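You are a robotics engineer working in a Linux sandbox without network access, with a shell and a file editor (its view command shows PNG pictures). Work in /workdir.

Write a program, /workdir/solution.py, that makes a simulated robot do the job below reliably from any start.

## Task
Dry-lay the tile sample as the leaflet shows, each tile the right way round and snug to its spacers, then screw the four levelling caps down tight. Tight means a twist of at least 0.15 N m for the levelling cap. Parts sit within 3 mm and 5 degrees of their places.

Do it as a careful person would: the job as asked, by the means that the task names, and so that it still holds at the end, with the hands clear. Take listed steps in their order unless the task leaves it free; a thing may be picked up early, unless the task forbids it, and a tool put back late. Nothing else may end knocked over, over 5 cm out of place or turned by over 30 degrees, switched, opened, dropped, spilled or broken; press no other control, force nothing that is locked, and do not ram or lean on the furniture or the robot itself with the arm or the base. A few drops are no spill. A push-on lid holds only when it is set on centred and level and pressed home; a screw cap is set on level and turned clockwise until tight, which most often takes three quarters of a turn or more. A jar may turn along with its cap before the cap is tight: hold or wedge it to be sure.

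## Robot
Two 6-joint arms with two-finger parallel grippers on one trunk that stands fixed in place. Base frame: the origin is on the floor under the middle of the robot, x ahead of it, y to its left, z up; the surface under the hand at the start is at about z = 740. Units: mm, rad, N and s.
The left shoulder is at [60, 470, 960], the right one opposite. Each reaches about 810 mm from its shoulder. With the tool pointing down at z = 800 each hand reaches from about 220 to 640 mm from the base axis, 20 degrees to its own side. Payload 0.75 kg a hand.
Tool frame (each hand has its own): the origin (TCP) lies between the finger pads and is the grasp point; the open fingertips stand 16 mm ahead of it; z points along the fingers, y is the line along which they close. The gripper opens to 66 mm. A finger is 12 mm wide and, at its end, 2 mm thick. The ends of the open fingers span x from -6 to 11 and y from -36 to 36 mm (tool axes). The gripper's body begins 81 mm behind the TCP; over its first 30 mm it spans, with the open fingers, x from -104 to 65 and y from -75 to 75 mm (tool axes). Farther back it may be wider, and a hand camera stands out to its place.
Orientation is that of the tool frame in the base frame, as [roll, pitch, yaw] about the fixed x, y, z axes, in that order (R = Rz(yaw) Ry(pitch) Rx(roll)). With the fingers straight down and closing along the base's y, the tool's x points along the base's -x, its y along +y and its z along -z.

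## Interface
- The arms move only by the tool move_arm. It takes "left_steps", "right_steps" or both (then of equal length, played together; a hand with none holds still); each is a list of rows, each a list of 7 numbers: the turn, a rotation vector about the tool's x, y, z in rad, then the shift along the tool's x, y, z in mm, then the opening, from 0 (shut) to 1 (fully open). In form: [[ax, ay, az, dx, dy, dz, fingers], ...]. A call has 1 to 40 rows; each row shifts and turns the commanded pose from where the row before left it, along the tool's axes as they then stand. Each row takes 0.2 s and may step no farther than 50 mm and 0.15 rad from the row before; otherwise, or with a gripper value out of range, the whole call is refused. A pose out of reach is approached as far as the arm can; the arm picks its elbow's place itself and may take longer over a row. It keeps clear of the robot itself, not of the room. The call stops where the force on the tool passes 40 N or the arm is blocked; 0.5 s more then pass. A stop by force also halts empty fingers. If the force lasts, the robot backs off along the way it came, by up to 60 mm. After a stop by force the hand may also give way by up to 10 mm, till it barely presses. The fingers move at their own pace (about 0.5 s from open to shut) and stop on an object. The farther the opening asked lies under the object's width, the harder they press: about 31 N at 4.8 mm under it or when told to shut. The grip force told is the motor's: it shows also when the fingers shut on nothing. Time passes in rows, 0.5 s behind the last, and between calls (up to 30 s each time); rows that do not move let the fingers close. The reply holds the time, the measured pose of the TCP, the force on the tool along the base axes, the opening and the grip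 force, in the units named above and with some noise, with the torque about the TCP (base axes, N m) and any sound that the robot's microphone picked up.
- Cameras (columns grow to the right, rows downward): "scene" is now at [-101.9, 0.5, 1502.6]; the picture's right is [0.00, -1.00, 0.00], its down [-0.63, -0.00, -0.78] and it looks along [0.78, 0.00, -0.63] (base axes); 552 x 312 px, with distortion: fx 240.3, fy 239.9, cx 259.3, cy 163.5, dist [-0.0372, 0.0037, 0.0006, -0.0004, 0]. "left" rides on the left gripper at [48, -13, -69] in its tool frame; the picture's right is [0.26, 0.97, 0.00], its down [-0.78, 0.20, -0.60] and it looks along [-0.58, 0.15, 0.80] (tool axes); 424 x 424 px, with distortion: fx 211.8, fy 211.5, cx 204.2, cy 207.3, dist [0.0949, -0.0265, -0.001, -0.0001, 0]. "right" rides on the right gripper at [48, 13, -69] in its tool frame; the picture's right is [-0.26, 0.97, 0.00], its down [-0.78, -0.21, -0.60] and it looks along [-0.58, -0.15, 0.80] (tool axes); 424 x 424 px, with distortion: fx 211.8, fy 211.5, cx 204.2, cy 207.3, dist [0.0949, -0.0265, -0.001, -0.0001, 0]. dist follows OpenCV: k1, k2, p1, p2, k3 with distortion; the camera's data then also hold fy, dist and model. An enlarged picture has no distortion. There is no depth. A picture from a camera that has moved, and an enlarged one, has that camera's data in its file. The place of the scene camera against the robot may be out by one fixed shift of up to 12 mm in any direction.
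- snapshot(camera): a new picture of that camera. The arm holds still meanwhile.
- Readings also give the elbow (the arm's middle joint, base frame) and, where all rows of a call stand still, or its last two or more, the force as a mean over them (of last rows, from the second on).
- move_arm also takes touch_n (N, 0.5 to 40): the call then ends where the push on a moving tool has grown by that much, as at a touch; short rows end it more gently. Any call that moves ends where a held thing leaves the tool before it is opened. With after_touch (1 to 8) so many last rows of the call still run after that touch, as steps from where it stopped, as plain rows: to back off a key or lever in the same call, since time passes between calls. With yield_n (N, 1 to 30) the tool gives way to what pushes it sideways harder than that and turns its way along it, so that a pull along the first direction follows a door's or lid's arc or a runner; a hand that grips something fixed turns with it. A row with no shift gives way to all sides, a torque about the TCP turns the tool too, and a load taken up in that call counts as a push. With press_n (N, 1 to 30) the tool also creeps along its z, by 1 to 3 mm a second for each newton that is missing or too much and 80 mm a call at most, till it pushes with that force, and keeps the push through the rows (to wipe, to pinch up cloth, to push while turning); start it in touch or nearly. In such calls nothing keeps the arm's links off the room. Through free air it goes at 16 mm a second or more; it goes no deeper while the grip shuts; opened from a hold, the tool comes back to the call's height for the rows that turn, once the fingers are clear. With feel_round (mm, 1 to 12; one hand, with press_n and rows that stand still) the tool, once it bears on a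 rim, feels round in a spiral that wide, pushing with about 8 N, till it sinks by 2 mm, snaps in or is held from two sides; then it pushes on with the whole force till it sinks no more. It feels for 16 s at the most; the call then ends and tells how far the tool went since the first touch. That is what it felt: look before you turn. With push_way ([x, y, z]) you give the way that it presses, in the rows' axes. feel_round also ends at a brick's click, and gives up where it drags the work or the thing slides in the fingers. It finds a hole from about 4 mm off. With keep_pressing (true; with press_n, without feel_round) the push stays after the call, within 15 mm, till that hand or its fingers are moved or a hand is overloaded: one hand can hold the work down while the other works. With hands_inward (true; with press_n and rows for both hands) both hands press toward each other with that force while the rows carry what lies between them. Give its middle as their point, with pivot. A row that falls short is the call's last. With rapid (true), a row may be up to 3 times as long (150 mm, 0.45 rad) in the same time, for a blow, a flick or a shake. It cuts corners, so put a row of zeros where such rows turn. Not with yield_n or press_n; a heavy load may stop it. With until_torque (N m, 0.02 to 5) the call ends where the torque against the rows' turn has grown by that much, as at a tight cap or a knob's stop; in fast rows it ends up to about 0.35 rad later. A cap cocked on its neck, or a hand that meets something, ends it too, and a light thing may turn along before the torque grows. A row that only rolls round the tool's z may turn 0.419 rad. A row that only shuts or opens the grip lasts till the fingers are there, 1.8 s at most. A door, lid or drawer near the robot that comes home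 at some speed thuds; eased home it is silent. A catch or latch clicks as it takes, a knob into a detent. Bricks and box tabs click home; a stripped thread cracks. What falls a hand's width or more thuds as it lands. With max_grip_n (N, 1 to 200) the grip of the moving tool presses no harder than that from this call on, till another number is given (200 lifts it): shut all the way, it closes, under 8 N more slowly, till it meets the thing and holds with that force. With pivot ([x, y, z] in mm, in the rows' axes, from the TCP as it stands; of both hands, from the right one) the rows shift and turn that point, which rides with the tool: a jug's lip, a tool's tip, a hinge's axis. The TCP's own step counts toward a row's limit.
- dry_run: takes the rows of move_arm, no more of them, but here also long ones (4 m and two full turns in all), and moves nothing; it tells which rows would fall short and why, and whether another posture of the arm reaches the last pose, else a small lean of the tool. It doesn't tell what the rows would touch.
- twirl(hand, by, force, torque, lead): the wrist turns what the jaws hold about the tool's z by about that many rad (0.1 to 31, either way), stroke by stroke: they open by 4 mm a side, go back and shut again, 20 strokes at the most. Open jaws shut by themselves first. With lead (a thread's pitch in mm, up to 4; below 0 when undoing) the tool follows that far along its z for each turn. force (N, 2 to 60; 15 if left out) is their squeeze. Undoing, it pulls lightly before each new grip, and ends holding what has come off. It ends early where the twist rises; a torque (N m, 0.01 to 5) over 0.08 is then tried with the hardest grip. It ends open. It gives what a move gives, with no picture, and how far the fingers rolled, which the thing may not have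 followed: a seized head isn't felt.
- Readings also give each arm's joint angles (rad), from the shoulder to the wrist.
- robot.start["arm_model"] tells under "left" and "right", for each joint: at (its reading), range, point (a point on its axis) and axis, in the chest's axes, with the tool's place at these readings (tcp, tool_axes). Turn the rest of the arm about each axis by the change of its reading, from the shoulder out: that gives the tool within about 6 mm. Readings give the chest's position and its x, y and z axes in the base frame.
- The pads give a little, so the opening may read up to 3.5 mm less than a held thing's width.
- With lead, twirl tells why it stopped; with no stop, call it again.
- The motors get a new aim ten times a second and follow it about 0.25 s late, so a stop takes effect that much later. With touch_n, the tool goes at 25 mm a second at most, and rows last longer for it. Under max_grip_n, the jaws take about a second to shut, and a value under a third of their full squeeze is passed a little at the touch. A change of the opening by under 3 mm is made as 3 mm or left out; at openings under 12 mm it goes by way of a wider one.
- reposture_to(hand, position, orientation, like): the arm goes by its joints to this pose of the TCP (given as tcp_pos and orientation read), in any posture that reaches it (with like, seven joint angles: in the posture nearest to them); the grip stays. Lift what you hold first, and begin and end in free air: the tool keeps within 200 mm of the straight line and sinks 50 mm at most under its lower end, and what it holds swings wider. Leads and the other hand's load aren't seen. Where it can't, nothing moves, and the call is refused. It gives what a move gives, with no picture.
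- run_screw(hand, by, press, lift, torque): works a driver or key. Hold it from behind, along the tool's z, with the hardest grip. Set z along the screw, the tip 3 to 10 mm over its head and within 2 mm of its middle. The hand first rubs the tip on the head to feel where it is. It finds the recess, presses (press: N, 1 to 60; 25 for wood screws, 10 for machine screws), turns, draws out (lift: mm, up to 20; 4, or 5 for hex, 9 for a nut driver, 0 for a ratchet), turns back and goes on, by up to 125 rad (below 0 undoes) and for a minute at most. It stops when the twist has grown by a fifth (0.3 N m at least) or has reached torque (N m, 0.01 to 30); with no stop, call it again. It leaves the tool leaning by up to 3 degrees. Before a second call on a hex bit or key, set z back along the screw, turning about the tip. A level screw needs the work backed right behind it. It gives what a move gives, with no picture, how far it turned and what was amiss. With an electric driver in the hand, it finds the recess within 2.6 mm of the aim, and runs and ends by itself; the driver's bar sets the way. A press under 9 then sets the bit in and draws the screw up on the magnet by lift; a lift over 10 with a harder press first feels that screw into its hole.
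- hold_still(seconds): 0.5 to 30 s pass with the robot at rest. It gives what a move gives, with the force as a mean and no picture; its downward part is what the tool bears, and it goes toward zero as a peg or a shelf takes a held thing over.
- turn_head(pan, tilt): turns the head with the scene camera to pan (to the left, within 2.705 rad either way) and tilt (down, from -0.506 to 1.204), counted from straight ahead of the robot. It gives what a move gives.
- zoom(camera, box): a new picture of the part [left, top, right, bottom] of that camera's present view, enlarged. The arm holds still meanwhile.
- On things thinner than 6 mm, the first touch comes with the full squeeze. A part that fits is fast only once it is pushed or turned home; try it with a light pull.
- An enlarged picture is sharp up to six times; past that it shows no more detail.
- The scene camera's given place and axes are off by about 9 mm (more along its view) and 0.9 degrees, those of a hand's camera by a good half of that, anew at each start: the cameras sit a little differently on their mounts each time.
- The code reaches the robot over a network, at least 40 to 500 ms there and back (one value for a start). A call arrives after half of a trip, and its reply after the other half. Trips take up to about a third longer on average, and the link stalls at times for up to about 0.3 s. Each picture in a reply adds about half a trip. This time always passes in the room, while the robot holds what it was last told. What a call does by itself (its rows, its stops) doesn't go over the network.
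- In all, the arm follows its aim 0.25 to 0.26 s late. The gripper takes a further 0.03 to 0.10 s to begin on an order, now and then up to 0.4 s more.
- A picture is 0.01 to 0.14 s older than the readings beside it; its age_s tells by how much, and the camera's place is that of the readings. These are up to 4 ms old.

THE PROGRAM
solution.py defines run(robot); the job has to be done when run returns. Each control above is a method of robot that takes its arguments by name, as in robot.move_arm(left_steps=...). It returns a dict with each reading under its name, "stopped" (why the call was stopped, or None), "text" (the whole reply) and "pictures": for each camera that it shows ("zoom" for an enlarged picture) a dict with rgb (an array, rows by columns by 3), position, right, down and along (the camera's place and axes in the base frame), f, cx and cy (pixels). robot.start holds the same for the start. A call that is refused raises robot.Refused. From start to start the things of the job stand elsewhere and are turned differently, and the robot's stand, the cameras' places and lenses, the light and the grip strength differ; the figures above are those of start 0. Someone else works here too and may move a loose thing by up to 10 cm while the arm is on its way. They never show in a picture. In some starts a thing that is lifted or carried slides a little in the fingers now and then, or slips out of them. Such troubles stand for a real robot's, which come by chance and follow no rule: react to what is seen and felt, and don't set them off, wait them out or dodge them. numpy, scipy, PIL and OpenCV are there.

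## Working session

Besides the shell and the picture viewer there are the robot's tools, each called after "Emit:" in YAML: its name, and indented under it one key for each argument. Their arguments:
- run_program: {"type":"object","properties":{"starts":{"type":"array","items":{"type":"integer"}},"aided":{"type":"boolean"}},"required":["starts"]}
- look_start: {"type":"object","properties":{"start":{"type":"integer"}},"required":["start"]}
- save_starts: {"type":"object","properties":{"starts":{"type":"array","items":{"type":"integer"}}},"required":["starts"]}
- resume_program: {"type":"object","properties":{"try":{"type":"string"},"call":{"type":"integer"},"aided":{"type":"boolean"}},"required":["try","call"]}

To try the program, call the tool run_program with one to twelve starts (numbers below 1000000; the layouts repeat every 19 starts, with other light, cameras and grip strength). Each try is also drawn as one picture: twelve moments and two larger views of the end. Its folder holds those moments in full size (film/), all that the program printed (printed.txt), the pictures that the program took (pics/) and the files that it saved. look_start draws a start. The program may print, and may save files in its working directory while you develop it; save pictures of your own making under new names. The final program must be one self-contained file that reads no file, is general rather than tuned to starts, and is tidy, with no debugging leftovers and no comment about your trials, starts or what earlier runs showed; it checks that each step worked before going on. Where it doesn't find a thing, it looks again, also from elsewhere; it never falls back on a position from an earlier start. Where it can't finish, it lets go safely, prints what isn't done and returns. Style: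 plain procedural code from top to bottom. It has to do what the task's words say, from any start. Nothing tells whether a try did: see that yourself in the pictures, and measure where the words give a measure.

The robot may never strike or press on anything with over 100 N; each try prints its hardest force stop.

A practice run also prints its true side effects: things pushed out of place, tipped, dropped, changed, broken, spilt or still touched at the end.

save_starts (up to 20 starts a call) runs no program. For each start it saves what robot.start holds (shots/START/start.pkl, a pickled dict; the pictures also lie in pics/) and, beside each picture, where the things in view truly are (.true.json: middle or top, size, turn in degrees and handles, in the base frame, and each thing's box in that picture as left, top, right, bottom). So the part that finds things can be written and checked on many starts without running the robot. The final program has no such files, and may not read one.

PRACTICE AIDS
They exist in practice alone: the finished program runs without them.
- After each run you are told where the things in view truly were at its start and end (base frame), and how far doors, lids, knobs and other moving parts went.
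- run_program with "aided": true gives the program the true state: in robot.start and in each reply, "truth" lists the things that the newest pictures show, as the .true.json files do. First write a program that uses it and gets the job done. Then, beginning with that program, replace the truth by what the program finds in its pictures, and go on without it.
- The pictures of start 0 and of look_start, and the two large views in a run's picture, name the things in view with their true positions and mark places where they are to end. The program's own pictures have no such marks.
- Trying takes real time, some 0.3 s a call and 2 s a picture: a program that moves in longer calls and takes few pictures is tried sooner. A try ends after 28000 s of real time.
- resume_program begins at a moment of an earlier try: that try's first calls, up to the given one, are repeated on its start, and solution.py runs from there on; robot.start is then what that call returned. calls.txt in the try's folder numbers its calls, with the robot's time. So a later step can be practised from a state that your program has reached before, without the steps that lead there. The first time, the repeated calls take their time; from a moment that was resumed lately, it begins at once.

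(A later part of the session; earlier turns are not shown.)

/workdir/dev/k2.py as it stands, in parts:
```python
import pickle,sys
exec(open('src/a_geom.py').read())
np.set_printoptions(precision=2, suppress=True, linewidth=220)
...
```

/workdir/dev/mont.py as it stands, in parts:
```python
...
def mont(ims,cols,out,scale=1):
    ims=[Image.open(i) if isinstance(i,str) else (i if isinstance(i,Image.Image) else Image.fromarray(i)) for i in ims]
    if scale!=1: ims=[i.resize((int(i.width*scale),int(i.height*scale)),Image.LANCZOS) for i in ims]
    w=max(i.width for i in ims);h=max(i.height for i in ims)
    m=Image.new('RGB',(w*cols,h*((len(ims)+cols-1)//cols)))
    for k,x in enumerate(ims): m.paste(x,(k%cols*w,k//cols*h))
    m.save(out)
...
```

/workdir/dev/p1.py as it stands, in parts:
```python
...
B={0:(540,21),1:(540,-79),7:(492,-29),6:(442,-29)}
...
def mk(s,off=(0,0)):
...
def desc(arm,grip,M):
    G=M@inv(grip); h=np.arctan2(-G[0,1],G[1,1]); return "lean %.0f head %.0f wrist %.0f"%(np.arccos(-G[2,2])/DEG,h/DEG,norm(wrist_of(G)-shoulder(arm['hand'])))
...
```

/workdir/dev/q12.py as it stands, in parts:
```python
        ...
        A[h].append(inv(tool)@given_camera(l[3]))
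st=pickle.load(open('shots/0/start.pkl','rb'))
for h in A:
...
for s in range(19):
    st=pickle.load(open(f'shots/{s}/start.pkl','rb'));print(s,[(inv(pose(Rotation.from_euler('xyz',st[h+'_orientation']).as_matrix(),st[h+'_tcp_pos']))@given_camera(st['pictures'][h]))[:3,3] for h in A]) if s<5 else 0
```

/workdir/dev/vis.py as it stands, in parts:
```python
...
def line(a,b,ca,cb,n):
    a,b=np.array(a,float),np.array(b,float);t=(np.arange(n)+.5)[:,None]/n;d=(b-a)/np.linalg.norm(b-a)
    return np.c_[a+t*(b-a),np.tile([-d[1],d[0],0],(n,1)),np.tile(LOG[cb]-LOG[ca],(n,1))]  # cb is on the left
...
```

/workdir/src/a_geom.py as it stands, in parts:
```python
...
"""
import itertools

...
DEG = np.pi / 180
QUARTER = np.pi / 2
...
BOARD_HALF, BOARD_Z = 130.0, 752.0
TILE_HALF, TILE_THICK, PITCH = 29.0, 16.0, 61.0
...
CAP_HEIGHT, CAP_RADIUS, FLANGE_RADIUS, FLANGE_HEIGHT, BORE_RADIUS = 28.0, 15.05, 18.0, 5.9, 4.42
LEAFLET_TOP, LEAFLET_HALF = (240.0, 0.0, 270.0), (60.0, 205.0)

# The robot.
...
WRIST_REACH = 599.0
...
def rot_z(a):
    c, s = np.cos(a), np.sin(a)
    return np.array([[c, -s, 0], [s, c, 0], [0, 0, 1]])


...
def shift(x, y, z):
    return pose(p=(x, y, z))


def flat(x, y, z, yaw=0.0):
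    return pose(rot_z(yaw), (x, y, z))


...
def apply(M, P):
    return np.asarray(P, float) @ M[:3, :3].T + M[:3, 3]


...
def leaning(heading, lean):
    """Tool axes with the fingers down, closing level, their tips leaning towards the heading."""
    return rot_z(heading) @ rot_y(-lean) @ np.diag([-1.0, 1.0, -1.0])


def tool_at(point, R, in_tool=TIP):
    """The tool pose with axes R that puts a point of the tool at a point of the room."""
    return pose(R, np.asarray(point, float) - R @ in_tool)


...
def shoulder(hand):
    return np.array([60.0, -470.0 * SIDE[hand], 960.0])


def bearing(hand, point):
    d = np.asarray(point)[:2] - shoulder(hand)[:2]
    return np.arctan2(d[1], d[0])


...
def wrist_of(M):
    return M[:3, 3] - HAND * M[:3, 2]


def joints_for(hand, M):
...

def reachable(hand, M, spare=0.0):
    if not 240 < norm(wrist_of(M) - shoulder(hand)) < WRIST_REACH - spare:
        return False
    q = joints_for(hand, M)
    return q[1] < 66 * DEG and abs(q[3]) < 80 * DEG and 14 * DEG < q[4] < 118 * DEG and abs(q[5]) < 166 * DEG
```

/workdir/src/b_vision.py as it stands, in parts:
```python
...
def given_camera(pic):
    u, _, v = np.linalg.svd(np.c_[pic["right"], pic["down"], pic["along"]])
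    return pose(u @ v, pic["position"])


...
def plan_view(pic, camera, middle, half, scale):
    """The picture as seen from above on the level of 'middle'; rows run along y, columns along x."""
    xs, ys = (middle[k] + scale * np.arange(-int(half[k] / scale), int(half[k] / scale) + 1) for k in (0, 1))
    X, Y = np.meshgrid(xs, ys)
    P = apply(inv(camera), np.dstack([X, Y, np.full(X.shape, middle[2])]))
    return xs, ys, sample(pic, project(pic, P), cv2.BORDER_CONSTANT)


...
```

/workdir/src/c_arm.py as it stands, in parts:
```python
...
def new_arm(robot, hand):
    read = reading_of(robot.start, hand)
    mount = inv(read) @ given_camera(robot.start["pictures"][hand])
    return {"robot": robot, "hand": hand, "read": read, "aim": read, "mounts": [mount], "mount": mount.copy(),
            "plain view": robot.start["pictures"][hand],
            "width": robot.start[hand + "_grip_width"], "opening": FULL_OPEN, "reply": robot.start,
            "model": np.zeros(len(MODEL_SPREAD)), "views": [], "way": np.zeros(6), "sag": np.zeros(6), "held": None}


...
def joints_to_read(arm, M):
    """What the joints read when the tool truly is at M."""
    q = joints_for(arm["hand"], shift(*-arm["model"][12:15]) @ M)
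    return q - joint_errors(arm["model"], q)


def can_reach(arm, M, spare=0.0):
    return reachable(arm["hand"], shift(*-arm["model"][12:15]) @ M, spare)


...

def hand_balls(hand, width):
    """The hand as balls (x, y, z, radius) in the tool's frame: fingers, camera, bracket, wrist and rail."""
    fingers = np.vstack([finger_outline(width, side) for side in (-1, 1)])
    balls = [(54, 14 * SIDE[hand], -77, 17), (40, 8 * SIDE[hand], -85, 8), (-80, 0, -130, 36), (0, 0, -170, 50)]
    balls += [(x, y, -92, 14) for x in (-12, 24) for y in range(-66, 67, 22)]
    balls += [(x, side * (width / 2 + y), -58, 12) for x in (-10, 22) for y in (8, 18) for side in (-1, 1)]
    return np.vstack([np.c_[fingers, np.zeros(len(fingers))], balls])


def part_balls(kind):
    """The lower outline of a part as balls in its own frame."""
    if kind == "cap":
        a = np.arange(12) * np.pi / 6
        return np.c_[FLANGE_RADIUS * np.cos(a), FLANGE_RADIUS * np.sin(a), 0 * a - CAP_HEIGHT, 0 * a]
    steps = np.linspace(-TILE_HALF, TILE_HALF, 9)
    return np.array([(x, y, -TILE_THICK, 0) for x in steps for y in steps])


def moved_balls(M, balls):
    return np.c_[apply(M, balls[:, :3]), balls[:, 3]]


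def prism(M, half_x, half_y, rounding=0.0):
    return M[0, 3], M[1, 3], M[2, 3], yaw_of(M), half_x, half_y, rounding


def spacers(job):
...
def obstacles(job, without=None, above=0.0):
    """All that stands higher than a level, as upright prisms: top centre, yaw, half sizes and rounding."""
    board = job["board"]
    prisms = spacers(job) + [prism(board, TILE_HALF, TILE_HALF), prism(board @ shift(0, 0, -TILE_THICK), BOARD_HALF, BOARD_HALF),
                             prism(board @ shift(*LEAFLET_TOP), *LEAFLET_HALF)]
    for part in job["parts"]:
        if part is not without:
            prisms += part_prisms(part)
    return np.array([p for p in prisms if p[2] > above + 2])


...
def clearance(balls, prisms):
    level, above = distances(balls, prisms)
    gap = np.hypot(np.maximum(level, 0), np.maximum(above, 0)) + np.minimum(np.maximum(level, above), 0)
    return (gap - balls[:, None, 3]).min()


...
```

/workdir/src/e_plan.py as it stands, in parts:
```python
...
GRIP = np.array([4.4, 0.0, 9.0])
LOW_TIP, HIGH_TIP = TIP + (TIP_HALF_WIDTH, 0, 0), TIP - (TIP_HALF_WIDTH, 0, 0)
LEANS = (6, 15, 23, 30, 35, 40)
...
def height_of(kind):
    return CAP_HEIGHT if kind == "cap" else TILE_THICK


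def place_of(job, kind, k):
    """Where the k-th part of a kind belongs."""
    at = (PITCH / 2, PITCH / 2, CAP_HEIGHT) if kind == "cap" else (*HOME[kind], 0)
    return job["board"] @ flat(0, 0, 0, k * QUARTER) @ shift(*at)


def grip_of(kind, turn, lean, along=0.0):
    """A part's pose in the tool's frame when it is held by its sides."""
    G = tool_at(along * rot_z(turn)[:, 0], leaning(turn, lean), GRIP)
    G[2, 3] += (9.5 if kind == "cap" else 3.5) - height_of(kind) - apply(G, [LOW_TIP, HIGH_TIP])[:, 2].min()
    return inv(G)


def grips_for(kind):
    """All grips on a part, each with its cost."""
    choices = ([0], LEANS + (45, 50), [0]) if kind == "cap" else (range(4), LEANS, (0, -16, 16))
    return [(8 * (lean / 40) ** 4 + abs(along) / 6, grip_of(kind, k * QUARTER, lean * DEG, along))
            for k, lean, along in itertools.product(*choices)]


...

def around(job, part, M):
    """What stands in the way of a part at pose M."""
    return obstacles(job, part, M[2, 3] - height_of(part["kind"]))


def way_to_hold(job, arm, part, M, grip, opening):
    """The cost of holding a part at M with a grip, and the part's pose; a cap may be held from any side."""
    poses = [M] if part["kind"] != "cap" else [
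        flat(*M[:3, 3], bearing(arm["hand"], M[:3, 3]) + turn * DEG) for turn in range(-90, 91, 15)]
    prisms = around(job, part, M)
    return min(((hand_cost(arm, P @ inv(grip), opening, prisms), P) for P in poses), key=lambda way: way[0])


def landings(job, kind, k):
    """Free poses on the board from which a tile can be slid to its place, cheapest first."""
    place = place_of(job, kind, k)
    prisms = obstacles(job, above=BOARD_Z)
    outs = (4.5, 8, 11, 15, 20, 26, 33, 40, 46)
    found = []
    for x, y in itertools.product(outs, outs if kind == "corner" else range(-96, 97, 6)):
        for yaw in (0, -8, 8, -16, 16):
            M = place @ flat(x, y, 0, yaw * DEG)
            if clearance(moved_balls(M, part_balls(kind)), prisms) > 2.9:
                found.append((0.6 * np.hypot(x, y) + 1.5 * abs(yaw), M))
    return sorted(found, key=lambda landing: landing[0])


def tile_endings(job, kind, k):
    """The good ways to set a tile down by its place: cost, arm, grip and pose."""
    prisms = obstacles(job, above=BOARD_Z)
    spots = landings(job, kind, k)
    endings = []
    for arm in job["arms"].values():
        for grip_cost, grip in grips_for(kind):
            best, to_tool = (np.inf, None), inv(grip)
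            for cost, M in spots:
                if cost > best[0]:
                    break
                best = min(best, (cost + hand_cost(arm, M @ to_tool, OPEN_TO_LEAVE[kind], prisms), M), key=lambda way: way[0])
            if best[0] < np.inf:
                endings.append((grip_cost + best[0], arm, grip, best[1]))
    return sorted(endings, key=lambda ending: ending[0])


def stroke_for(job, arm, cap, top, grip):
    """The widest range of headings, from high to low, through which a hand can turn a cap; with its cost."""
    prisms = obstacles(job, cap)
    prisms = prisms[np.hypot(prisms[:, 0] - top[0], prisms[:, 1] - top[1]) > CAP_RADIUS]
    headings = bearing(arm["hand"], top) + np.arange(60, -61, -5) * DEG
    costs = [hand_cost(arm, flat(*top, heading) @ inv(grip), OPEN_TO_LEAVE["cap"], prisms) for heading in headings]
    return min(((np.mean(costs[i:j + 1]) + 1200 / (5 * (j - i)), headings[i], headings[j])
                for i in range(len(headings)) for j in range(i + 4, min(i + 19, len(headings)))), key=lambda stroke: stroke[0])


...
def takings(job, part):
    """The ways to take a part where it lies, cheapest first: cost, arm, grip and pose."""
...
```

```bash
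cd /workdir && python3 - <<'E'
import sys; sys.argv=['x','0','0']
exec(open('dev/p1.py').read())
for s in (1,13,16):
  job=mk(s); job['parts']=[p for p in job['parts'] if p['kind']=='cap']
  for p in job['parts']:
    print(s,p['kind'],p['pose'][:3,3],[ (round(c),a['hand'],desc(a,g,M)) for c,a,g,M in takings(job,p)[:2]])
    if not takings(job,p):
        h='left' if p['pose'][1,3]>0 else 'right'; arm=job['arms'][h]
        for c,g in grips_for('cap')[3:]:
            M=flat(*p['pose'][:3,3],bearing(h,p['pose'][:3,3])); G=M@inv(g)
            print('    ',desc(arm,g,M),joints_for(h,G)/DEG,clearance(moved_balls(G,hand_balls(h,54)),around(job,p,M)))
job=mk(1); job['parts']=[dict(kind='edge',place=k,pose=place_of(job,'edge',k)) for k in range(4)]
P=place_of(job,'corner',0); arm=job['arms']['left']; prisms=obstacles(job,above=BOARD_Z)
for x,y,yaw in ((4.5,46,0),(8,40,-8),(11,33,-16),(4.5,55,0)):
  M=P@flat(x,y,0,yaw*DEG)
  for lean in (30,35,40):
    for al in (0,-16):
      g=grip_of('corner',0,lean*DEG,al); G=M@inv(g)
      print(x,y,yaw,al,desc(arm,g,M),joints_for('left',G)/DEG,round(clearance(moved_balls(G,hand_balls('left',63)),prisms),1))
E
```

```text
1 cap [756. 247. 768.] []
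     lean 30 head -18 wrist 631 [18. 81. 11. -0. 58. -0.] 57.70498207245896
     lean 35 head -18 wrist 615 [18. 81. 11. -0. 52.  0.] 62.46799283889159
     lean 40 head -18 wrist 601 [18. 76. 25. -0. 39. -0.] 67.54887305343512
     lean 45 head -18 wrist 589 [18. 70. 39. -0. 26.  0.] 72.7568337747931
     lean 50 head -18 wrist 577 [18. 68. 46. -0. 16.  0.] 77.93043994967489
1 cap [601.  71. 768.] [(14, 'left', 'lean 35 head -66 wrist 575'), (15, 'left', 'lean 40 head -66 wrist 564')]
1 cap [ 618. -231.  768.] [(2, 'right', 'lean 23 head 83 wrist 572'), (3, 'right', 'lean 15 head 68 wrist 573')]
1 cap [ 641. -340.  768.] [(0, 'right', 'lean 15 head 13 wrist 546'), (1, 'right', 'lean 23 head 13 wrist 518')]
13 cap [679. 316. 768.] [(1, 'left', 'lean 23 head -14 wrist 560'), (3, 'left', 'lean 30 head 1 wrist 542')]
13 cap [661. 217. 768.] [(3, 'left', 'lean 30 head -23 wrist 552'), (4, 'left', 'lean 23 head -53 wrist 586')]
13 cap [ 712. -140.  768.] []
     lean 30 head 27 wrist 630 [27. 81. 11.  0. 58. -0.] -31.205364672876726
     lean 35 head 27 wrist 615 [27. 81. 11. -0. 52.  0.] -18.55069899887917
     lean 40 head 27 wrist 601 [27. 76. 25. -0. 39.  0.] -11.954532758183177
     lean 45 head 27 wrist 589 [27. 70. 39. -0. 26.  0.] -12.035927696401018
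     lean 50 head 27 wrist 577 [27. 68. 47.  0. 16. -0.] -12.064505827641028
13 cap [ 620. -164.  768.] [(1, 'right', 'lean 23 head 29 wrist 561'), (3, 'right', 'lean 30 head 44 wrist 542')]
16 cap [622. 384. 768.] [(0, 'left', 'lean 6 head -9 wrist 551'), (0, 'left', 'lean 15 head -9 wrist 519')]
16 cap [622. 184. 768.] [(1, 'left', 'lean 23 head -42 wrist 556'), (3, 'left', 'lean 15 head -42 wrist 583')]
16 cap [ 677. -129.  768.] []
     lean 30 head 29 wrist 605 [29. 77. 18. -0. 55.  0.] -2.5
     lean 35 head 29 wrist 590 [29. 68. 38.  0. 39. -0.] -2.5
     lean 40 head 29 wrist 576 [29. 65. 48. -0. 28.  0.] -2.5
     lean 45 head 29 wrist 563 [29. 63. 55.  0. 18. -0.] -2.5
     lean 50 head 29 wrist 552 [29. 61. 60.  0.  9. -0.] -2.5
16 cap [ 672. -226.  768.] [(3, 'right', 'lean 30 head 22 wrist 559'), (3, 'right', 'lean 23 head 22 wrist 581')]
4.5 46 0 0 lean 30 head -0 wrist 627 [ 45.  80.  11. -22.  68.  49.] 13.2
4.5 46 0 -16 lean 30 head -0 wrist 616 [ 46.  80.  11. -23.  68.  50.] 3.2
4.5 46 0 0 lean 35 head -0 wrist 617 [ 46.  81.  11. -27.  65.  53.] 10.6
4.5 46 0 -16 lean 35 head -0 wrist 606 [ 47.  79.  15. -28.  64.  55.] 2.2
4.5 46 0 0 lean 40 head -0 wrist 607 [ 47.  82.  11. -32.  61.  56.] 7.6
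4.5 46 0 -16 lean 40 head -0 wrist 596 [ 48.  72.  32. -37.  53.  64.] 0.3
8 40 -8 0 lean 30 head -8 wrist 625 [ 44.  80.  11. -19.  65.  40.] 11.6
8 40 -8 -16 lean 30 head -8 wrist 612 [ 45.  80.  11. -19.  65.  41.] 1.6
8 40 -8 0 lean 35 head -8 wrist 613 [ 45.  81.  11. -23.  61.  43.] 9.0
8 40 -8 -16 lean 35 head -8 wrist 600 [ 46.  73.  27. -26.  54.  48.] 0.6
8 40 -8 0 lean 40 head -8 wrist 601 [ 46.  75.  25. -31.  51.  51.] 6.5
8 40 -8 -16 lean 40 head -8 wrist 589 [ 47.  69.  38. -34.  45.  57.] 0.3
11 33 -16 0 lean 30 head -16 wrist 625 [ 43.  80.  11. -15.  62.  31.] 10.3
11 33 -16 -16 lean 30 head -16 wrist 610 [ 44.  80.  11. -15.  63.  32.] 1.2
11 33 -16 0 lean 35 head -16 wrist 611 [ 44.  81.  11. -19.  57.  34.] 7.8
11 33 -16 -16 lean 35 head -16 wrist 597 [ 45.  71.  31. -22.  48.  39.] -0.2
11 33 -16 0 lean 40 head -16 wrist 599 [ 45.  73.  29. -26.  44.  42.] 5.2
11 33 -16 -16 lean 40 head -16 wrist 585 [ 45.  67.  42. -30.  39.  47.] -1.2
4.5 55 0 0 lean 30 head -0 wrist 621 [ 44.  80.  11. -22.  68.  49.] 13.2
4.5 55 0 -16 lean 30 head -0 wrist 610 [ 45.  80.  11. -22.  68.  50.] 3.2
4.5 55 0 0 lean 35 head -0 wrist 610 [ 45.  81.  11. -27.  64.  52.] 10.6
4.5 55 0 -16 lean 35 head -0 wrist 599 [ 46.  72.  28. -30.  57.  58.] 2.2
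4.5 55 0 0 lean 40 head -0 wrist 600 [ 46.  74.  26. -35.  54.  61.] 7.6
4.5 55 0 -16 lean 40 head -0 wrist 590 [ 47.  69.  38. -38.  50.  66.] 0.3
```

```bash
cd /workdir && python3 - <<'E'
import sys,pickle; sys.argv=['x','0','0']
exec(open('dev/p1.py').read())
from dev.mont import mont
st=pickle.load(open('shots/0/start.pkl','rb'))
print(st['arm_model']['left'])
ims=[]
for s in (0,1,2,3,4,6,7,9,13,14,16,18):
    st=pickle.load(open(f'shots/{s}/start.pkl','rb')); pic=st['pictures']['scene']; cam=given_camera(pic)
    xs,ys,rgb=plan_view(pic,cam,(B[s][0]+40,B[s][1],742),(290,330),1.5)
    im=np.ascontiguousarray(rgb.astype(np.uint8))
    f=lambda x,y:(int((B[s][0]+x-xs[0])/1.5),int((B[s][1]+y-ys[0])/1.5))
    cv2.rectangle(im,f(-130,-130),f(130,130),(255,0,255),1); cv2.rectangle(im,f(180,-205),f(300,205),(0,0,255),1); cv2.line(im,f(-210,-300),f(-210,300),(0,255,0),1)
    im=np.ascontiguousarray(im.transpose(1,0,2)[::-1,::-1]); cv2.putText(im,str(s),(5,20),0,0.7,(255,255,0),2)
    ims.append(im)
mont(ims,4,'t.png')
E
```

```text
{'at': [0.89221, 0.22183, 0.0, 1.335, 0.00035, 1.60762, 0.88767], 'range': [[-3.05433, 3.05433], [-1.81514, 1.22173], [0.0, 0.0], [0.03491, 3.10669], [-3.05433, 3.05433], [-1.8326, 2.19911], [-3.05433, 3.05433]], 'point': [[60.0, 470.0, -48.0], [60.0, 470.0, 0.0], [60.0, 470.0, 0.0], [137.9, 373.4, 279.6], [263.4, 217.7, 282.4], [326.2, 139.9, 283.8], [324.7, 141.7, 179.0]], 'axis': [[0.0, 0.0, -1.0], [0.7784, 0.6277, 0.0], [0.0, 0.0, 0.0], [0.7784, 0.6277, 0.0], [-0.6277, 0.7783, -0.014], [0.7784, 0.6277, -0.0003], [0.0145, -0.0175, 0.9997]], 'slides': [False, False, False, False, False, False, False], 'tcp': [323.4, 143.4, 84.1], 'tool_axes': [[-0.9999, 0.0036, 0.0138], [0.0039, 0.9998, 0.0174], [-0.0137, 0.0175, -0.9998]]}
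```

View /workdir/t.png

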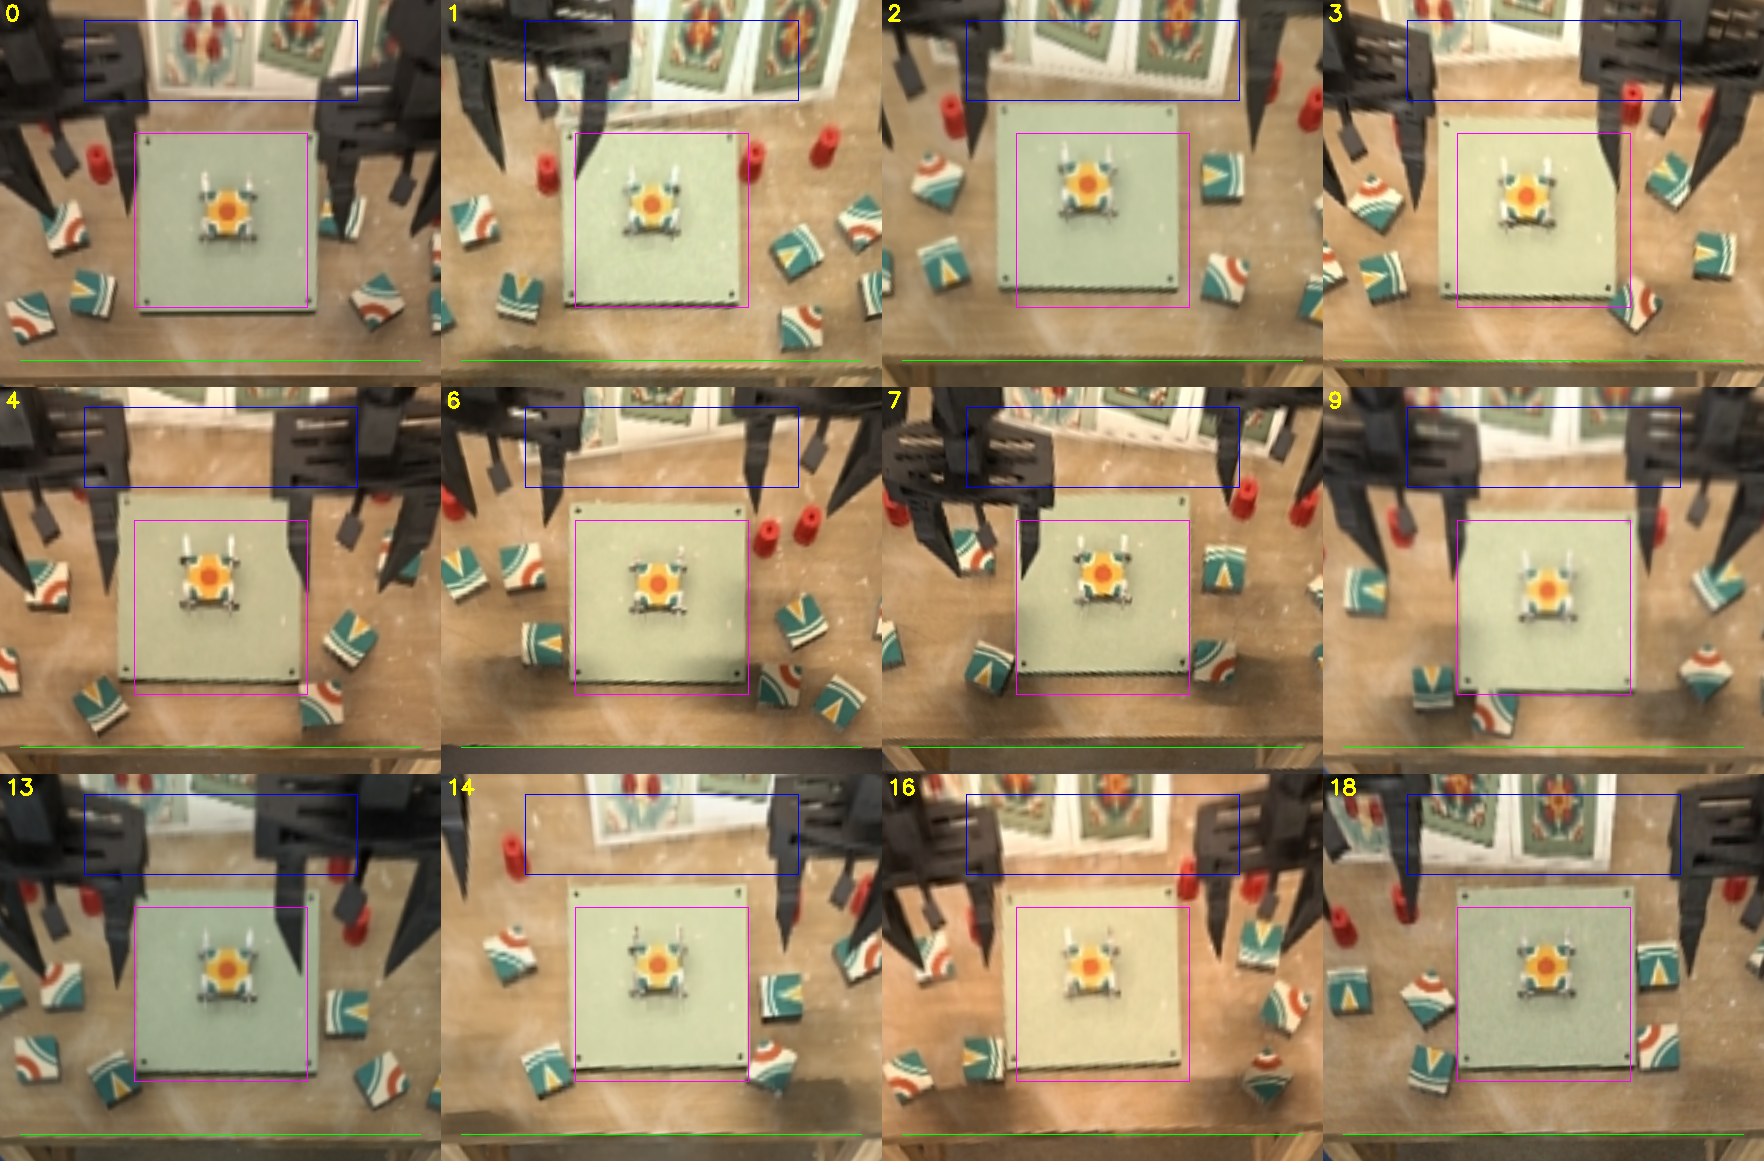

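```bash
cd /workdir && python3 - <<'E'
s=open('src/a_geom.py').read()
s=s.replace('''LEAFLET_TOP, LEAFLET_HALF = (240.0, 0.0, 270.0), (60.0, 205.0)
''','')
old=s[s.index('def reachable('):]
s=s.replace(old,'').rstrip()+"\n"
open('src/a_geom.py','w').write(s)
s=open('src/c_arm.py').read()
s=s.replace('''    prisms = spacers(job) + [prism(board, TILE_HALF, TILE_HALF), prism(board @ shift(0, 0, -TILE_THICK), BOARD_HALF, BOARD_HALF),
                             prism(board @ shift(*LEAFLET_TOP), *LEAFLET_HALF)]''','''    prisms = spacers(job) + [prism(board, TILE_HALF, TILE_HALF), prism(board @ shift(0, 0, -TILE_THICK), BOARD_HALF, BOARD_HALF)]''')
s=s.replace('''    return reachable(arm["hand"], shift(*-arm["model"][12:15]) @ M, spare)''','''    if not 240 < norm(wrist_of(M) - arm["model"][12:15] - shoulder(arm["hand"])) < WRIST_REACH - spare:
        return False
    q = joints_to_read(arm, M) / DEG
    return q[1] < 69 and abs(q[3]) < 80 and 12 < q[4] < 118 and abs(q[5]) < 166''')
open('src/c_arm.py','w').write(s)
s=open('src/e_plan.py').read()
old=s[s.index('def grip_of('):s.index('def around(')]
new='''def grip_of(kind, turn, lean, along, raised):
    """A part's pose in the tool's frame when it is held by its sides."""
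    G = tool_at(along * rot_z(turn)[:, 0], leaning(turn, lean), GRIP)
    G[2, 3] += (9.5 if kind == "cap" else 3.5) + raised - height_of(kind) - apply(G, [LOW_TIP, HIGH_TIP])[:, 2].min()
    return inv(G)


def grips_for(kind):
    """All grips on a part, each with its cost."""
    if kind == "cap":
        choices = [0], LEANS + (45, 50), (0, -4), (0, 6)
    else:
        choices = range(4), LEANS, (0, -16, 16), (0, 4)
    return [(8 * (lean / 40) ** 4 + min(abs(along), 4) + 1.5 * raised, grip_of(kind, k * QUARTER, lean * DEG, along, raised))
            for k, lean, along, raised in itertools.product(*choices)]


def strain(arm, G):
    """How awkward a tool pose is for an arm; infinite where it is out of reach."""
    if not can_reach(arm, G):
        return np.inf
    q = joints_to_read(arm, G) / DEG
    return (max(0, q[1] - 60) / 3 + 2 * max(0, q[1] - 66) + max(0, 40 - q[2]) / 4
            + (q[3] / 50) ** 2 + max(0, abs(q[4] - 62) - 30) / 5 + (q[5] / 90) ** 2)


def hand_cost(job, arm, G, opening, prisms):
    """The strain of a tool pose, and more where the hand has little room or comes near the leaflet behind the board."""
    cost = strain(arm, G)
    if cost < np.inf:
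        balls = moved_balls(G, hand_balls(arm["hand"], opening))
        room = clearance(balls, prisms)
        cost += np.inf if room < 2 else 3 * max(0, 6 - room)
        cost += max(0, (balls[:, 0] + balls[:, 3]).max() - job["board"][0, 3] - BOARD_HALF - 10) / 3
    return cost


'''
s=s.replace(old,new)
s=s.replace('hand_cost(arm, P','hand_cost(job, arm, P').replace('hand_cost(arm, M','hand_cost(job, arm, M').replace('hand_cost(arm, flat','hand_cost(job, arm, flat')
old=s[s.index('    outs = (4.5'):s.index('    return sorted(found')]
new='''    outs = (4.5, 8, 11, 15, 20, 26, 33, 40, 46)
    found = []
    for x, y in itertools.product(outs, outs) if kind == "corner" else itertools.product(outs[3:], range(-96, 97, 6)):
        for yaw in (0, -8, 8, -16, 16, -24, 24):
            M = place @ flat(x, y, 0, yaw * DEG)
            balls = moved_balls(M, part_balls(kind))
            if clearance(balls, prisms) > 2.9 and balls[:, 0].max() < job["board"][0, 3] + BOARD_HALF + 4:
                found.append((0.6 * np.hypot(x, y) + 1.5 * abs(yaw), M))
'''
s=s.replace(old,new)
open('src/e_plan.py','w').write(s)
s=open('src/c_arm.py').read()
s=s.replace('''def hand_balls(hand, width):''','''@functools.lru_cache(maxsize=64)
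def hand_balls(hand, width):''').replace('''def part_balls(kind):''','''@functools.lru_cache(maxsize=4)
def part_balls(kind):''')
open('src/c_arm.py','w').write(s)
E
sed -i 's/^import itertools/import functools\nimport itertools/' src/a_geom.py
(python3 dev/p1.py 0 10 q > /tmp/a.txt &  python3 dev/p1.py 10 19 q > /tmp/b.txt; wait); cat /tmp/a.txt /tmp/b.txt
```

```text
START 0 (540, 21)
   e0:l(15,54,0)l43 e1:l(26,6,0)l50 e3:r(15,0,0)r43 e2:r(15,6,0)l50 c0:l(8,26,0)l50 c3:r(33,4,0)r50 c1:l(4,15,0)l50 c2:r(15,4,0)r50 K0:l 90 K3:r 70 K1:r 80 K2:l 90 t=19
START 1 (540, -79)
   e0:r(15,-30,0)r43 e1:l(15,12,0)r50 e3:r(15,0,0)r43 e2:l(26,-18,0)r43 c0:l(11,26,-16)r43 c3:r(15,15,0)r43 c1:l(4,15,0)l50 c2:r(4,15,0)r50 K0:r 90 K3:r 90 K1:l 70 K2:r* 90 t=19
START 2 (540, 21)
   e0:l(15,54,0)l43 e1:l(15,0,0)l50 e3:r(15,0,0)r43 e2:r(15,6,0)l50 c0:l(4,33,0)l50 c3:r(33,4,0)r50 c1:l(15,4,0)l50 c2:r(4,15,0)r50 K0:l 90 K3:r 80 K1:l 90 K2:r 90 t=19
START 3 (540, 21)
   e0:l(15,54,0)l43 e1:l(15,0,0)l50 e3:r(15,0,0)r43 e2:r(15,6,0)l50 c0:l(4,33,0)l50 c3:r(33,4,0)r50 c1:l(4,15,0)l50 c2:r(4,15,0)r50 K0:l 90 K3:r 80 K1:l 90 K2:r 90 t=19
START 4 (540, 21)
   e0:l(15,48,0)l50 e1:l(15,0,0)l50 e3:r(15,0,0)r43 e2:r(15,6,0)l50 c0:l(8,26,0)l50 c3:r(33,4,0)r50 c1:l(4,15,0)l50 c2:r(4,15,0)r50 K0:l 90 K3:r 80 K1:l 90 K2:r 90 t=19
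START 5 (540, -79)
   e0:r(15,-30,0)r43 e1:l(15,6,0)r50 e3:r(15,0,0)r43 e2:l(26,-18,0)r43 c0:l(15,46,-8)l43 c3:r(15,15,0)r43 c1:l(15,4,0)l50 c2:r(15,4,0)r50 K0:r 90 K3:r 90 K1:l 70 K2:r* 90 t=20
START 6 (442, -29)
   e0:r(15,-6,0)r50 e1:l(15,0,0)l50 e3:r(15,0,0)r43 e2:l(15,-0,0)r50 c0:l(8,15,0)l43 c3:r(15,8,0)r50 c1:l(15,4,0)l50 c2:r(4,15,0)r50 K0:r 90 K3:r 90 K1:l 90 K2:l 90 t=23
START 7 (492, -29)
   e0:r(15,-30,0)r43 e1:l(20,-12,0)l43 e3:r(15,0,0)r50 e2:l(26,-6,0)l50 c0:l(4,33,0)l50 c3:r(15,8,0)r50 c1:l(4,15,0)l50 c2:r(15,4,0)r50 K0:r 90 K3:r 90 K1:l 90 K2:l 90 t=21
START 8 (492, -29)
   e0:r(15,-30,0)r43 e1:l(15,0,0)l43 e3:r(15,0,0)r50 e2:l(15,0,0)l50 c0:l(8,26,0)l43 c3:r(15,8,0)r50 c1:l(4,15,0)l50 c2:r(15,4,0)r50 K0:r 90 K3:l 60 K1:l 90 K2:r 90 t=22
START 9 (540, 21)
   e0:l(15,54,0)l43 e1:l(15,0,0)l50 e3:r(15,0,0)r43 e2:r(26,6,0)l50 c0:l(8,26,0)l50 c3:r(33,4,0)r50 c1:l(15,4,0)l50 c2:r(4,15,0)r50 K0:l 90 K3:r 70 K1:l 90 K2:r 90 t=19
START 10 (492, -29)
   e0:r(15,-30,0)r43 e1:l(15,0,0)l43 e3:r(15,0,0)r50 e2:l(15,0,0)l50 c0:l(8,26,0)l43 c3:r(15,8,0)r50 c1:l(15,4,0)l50 c2:r(15,4,0)r50 K0:l 90 K3:r 90 K1:l 90 K2:r 90 t=22
START 11 (492, -29)
   e0:r(15,-30,0)r43 e1:l(15,0,0)l43 e3:r(15,0,0)r50 e2:l(15,0,0)l50 c0:l(8,26,0)l43 c3:r(15,8,0)r50 c1:l(15,4,0)l50 c2:r(4,15,0)r50 K0:r 90 K3:r 90 K1:l 90 K2:l 90 t=21
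START 12 (540, -79)
   e0:r(15,-30,0)r43 e1:l(15,6,0)r50 e3:r(15,6,0)r43 e2:l(26,-6,0)r43 c0:l(15,46,-8)l43 c3:r(15,15,0)r43 c1:r(8,15,0)l50 c2:r*(15,4,0)r50 K0:r 90 K3:r 90 K1:l 70 K2:r* 90 t=23
START 13 (540, 21)
   e0:l(15,54,0)l43 e1:l(15,6,0)l50 e3:r(15,0,0)r43 e2:r(15,6,0)l50 c0:l(8,26,0)l50 c3:r(33,4,0)r50 c1:l(15,4,0)l50 c2:r(4,15,0)r50 K0:l 90 K3:r 70 K1:l 90 K2:r 50 t=20
START 14 (540, 21)
   e0:l(15,54,0)l43 e1:l(15,6,0)l50 e3:r(15,0,0)r43 e2:r(26,6,0)l50 c0:l(8,26,0)l50 c3:r(33,4,0)r50 c1:l(4,15,0)l50 c2:r(15,4,0)r50 K0:l 90 K3:r 70 K1:r 60 K2:l 90 t=19
START 15 (492, -29)
   e0:r(15,-30,0)r43 e1:l(15,0,0)l43 e3:r(15,0,0)r50 e2:l(15,0,0)l50 c0:l(8,26,0)l43 c3:r(15,8,0)r50 c1:l(4,15,0)l50 c2:r(15,4,0)r50 K0:l 90 K3:r 90 K1:r 90 K2:l 90 t=21
START 16 (540, 21)
   e0:l(15,54,0)l43 e1:l(15,6,0)l50 e3:r(15,0,0)r43 e2:r(15,6,0)l50 c0:l(8,26,0)l50 c3:r(33,4,0)r50 c1:l(4,15,0)l50 c2:r(4,15,0)r50 K0:l 90 K3:r 80 K1:l 90 K2:r 90 t=19
START 17 (540, 21)
   e0:l(15,54,0)l43 e1:l(15,0,0)l50 e3:r(15,0,0)r43 e2:r(26,30,0)l50 c0:l(8,26,0)l50 c3:r(46,4,0)r50 c1:l(4,15,0)l50 c2:r(15,4,0)r50 K0:l 90 K3:r 70 K1:l 90 K2:r 90 t=19
START 18 (540, 21)
   e0:l(15,54,0)l43 e1:l(15,0,0)l50 e3:r(15,0,0)r43 e2:r*(15,6,0)l50 c0:l(4,33,0)l50 c3:r(33,4,0)r50 c1:l(4,15,0)l50 c2:r(15,4,0)r50 K0:l 90 K3:r 80 K1:l 90 K2:r 90 t=22
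```

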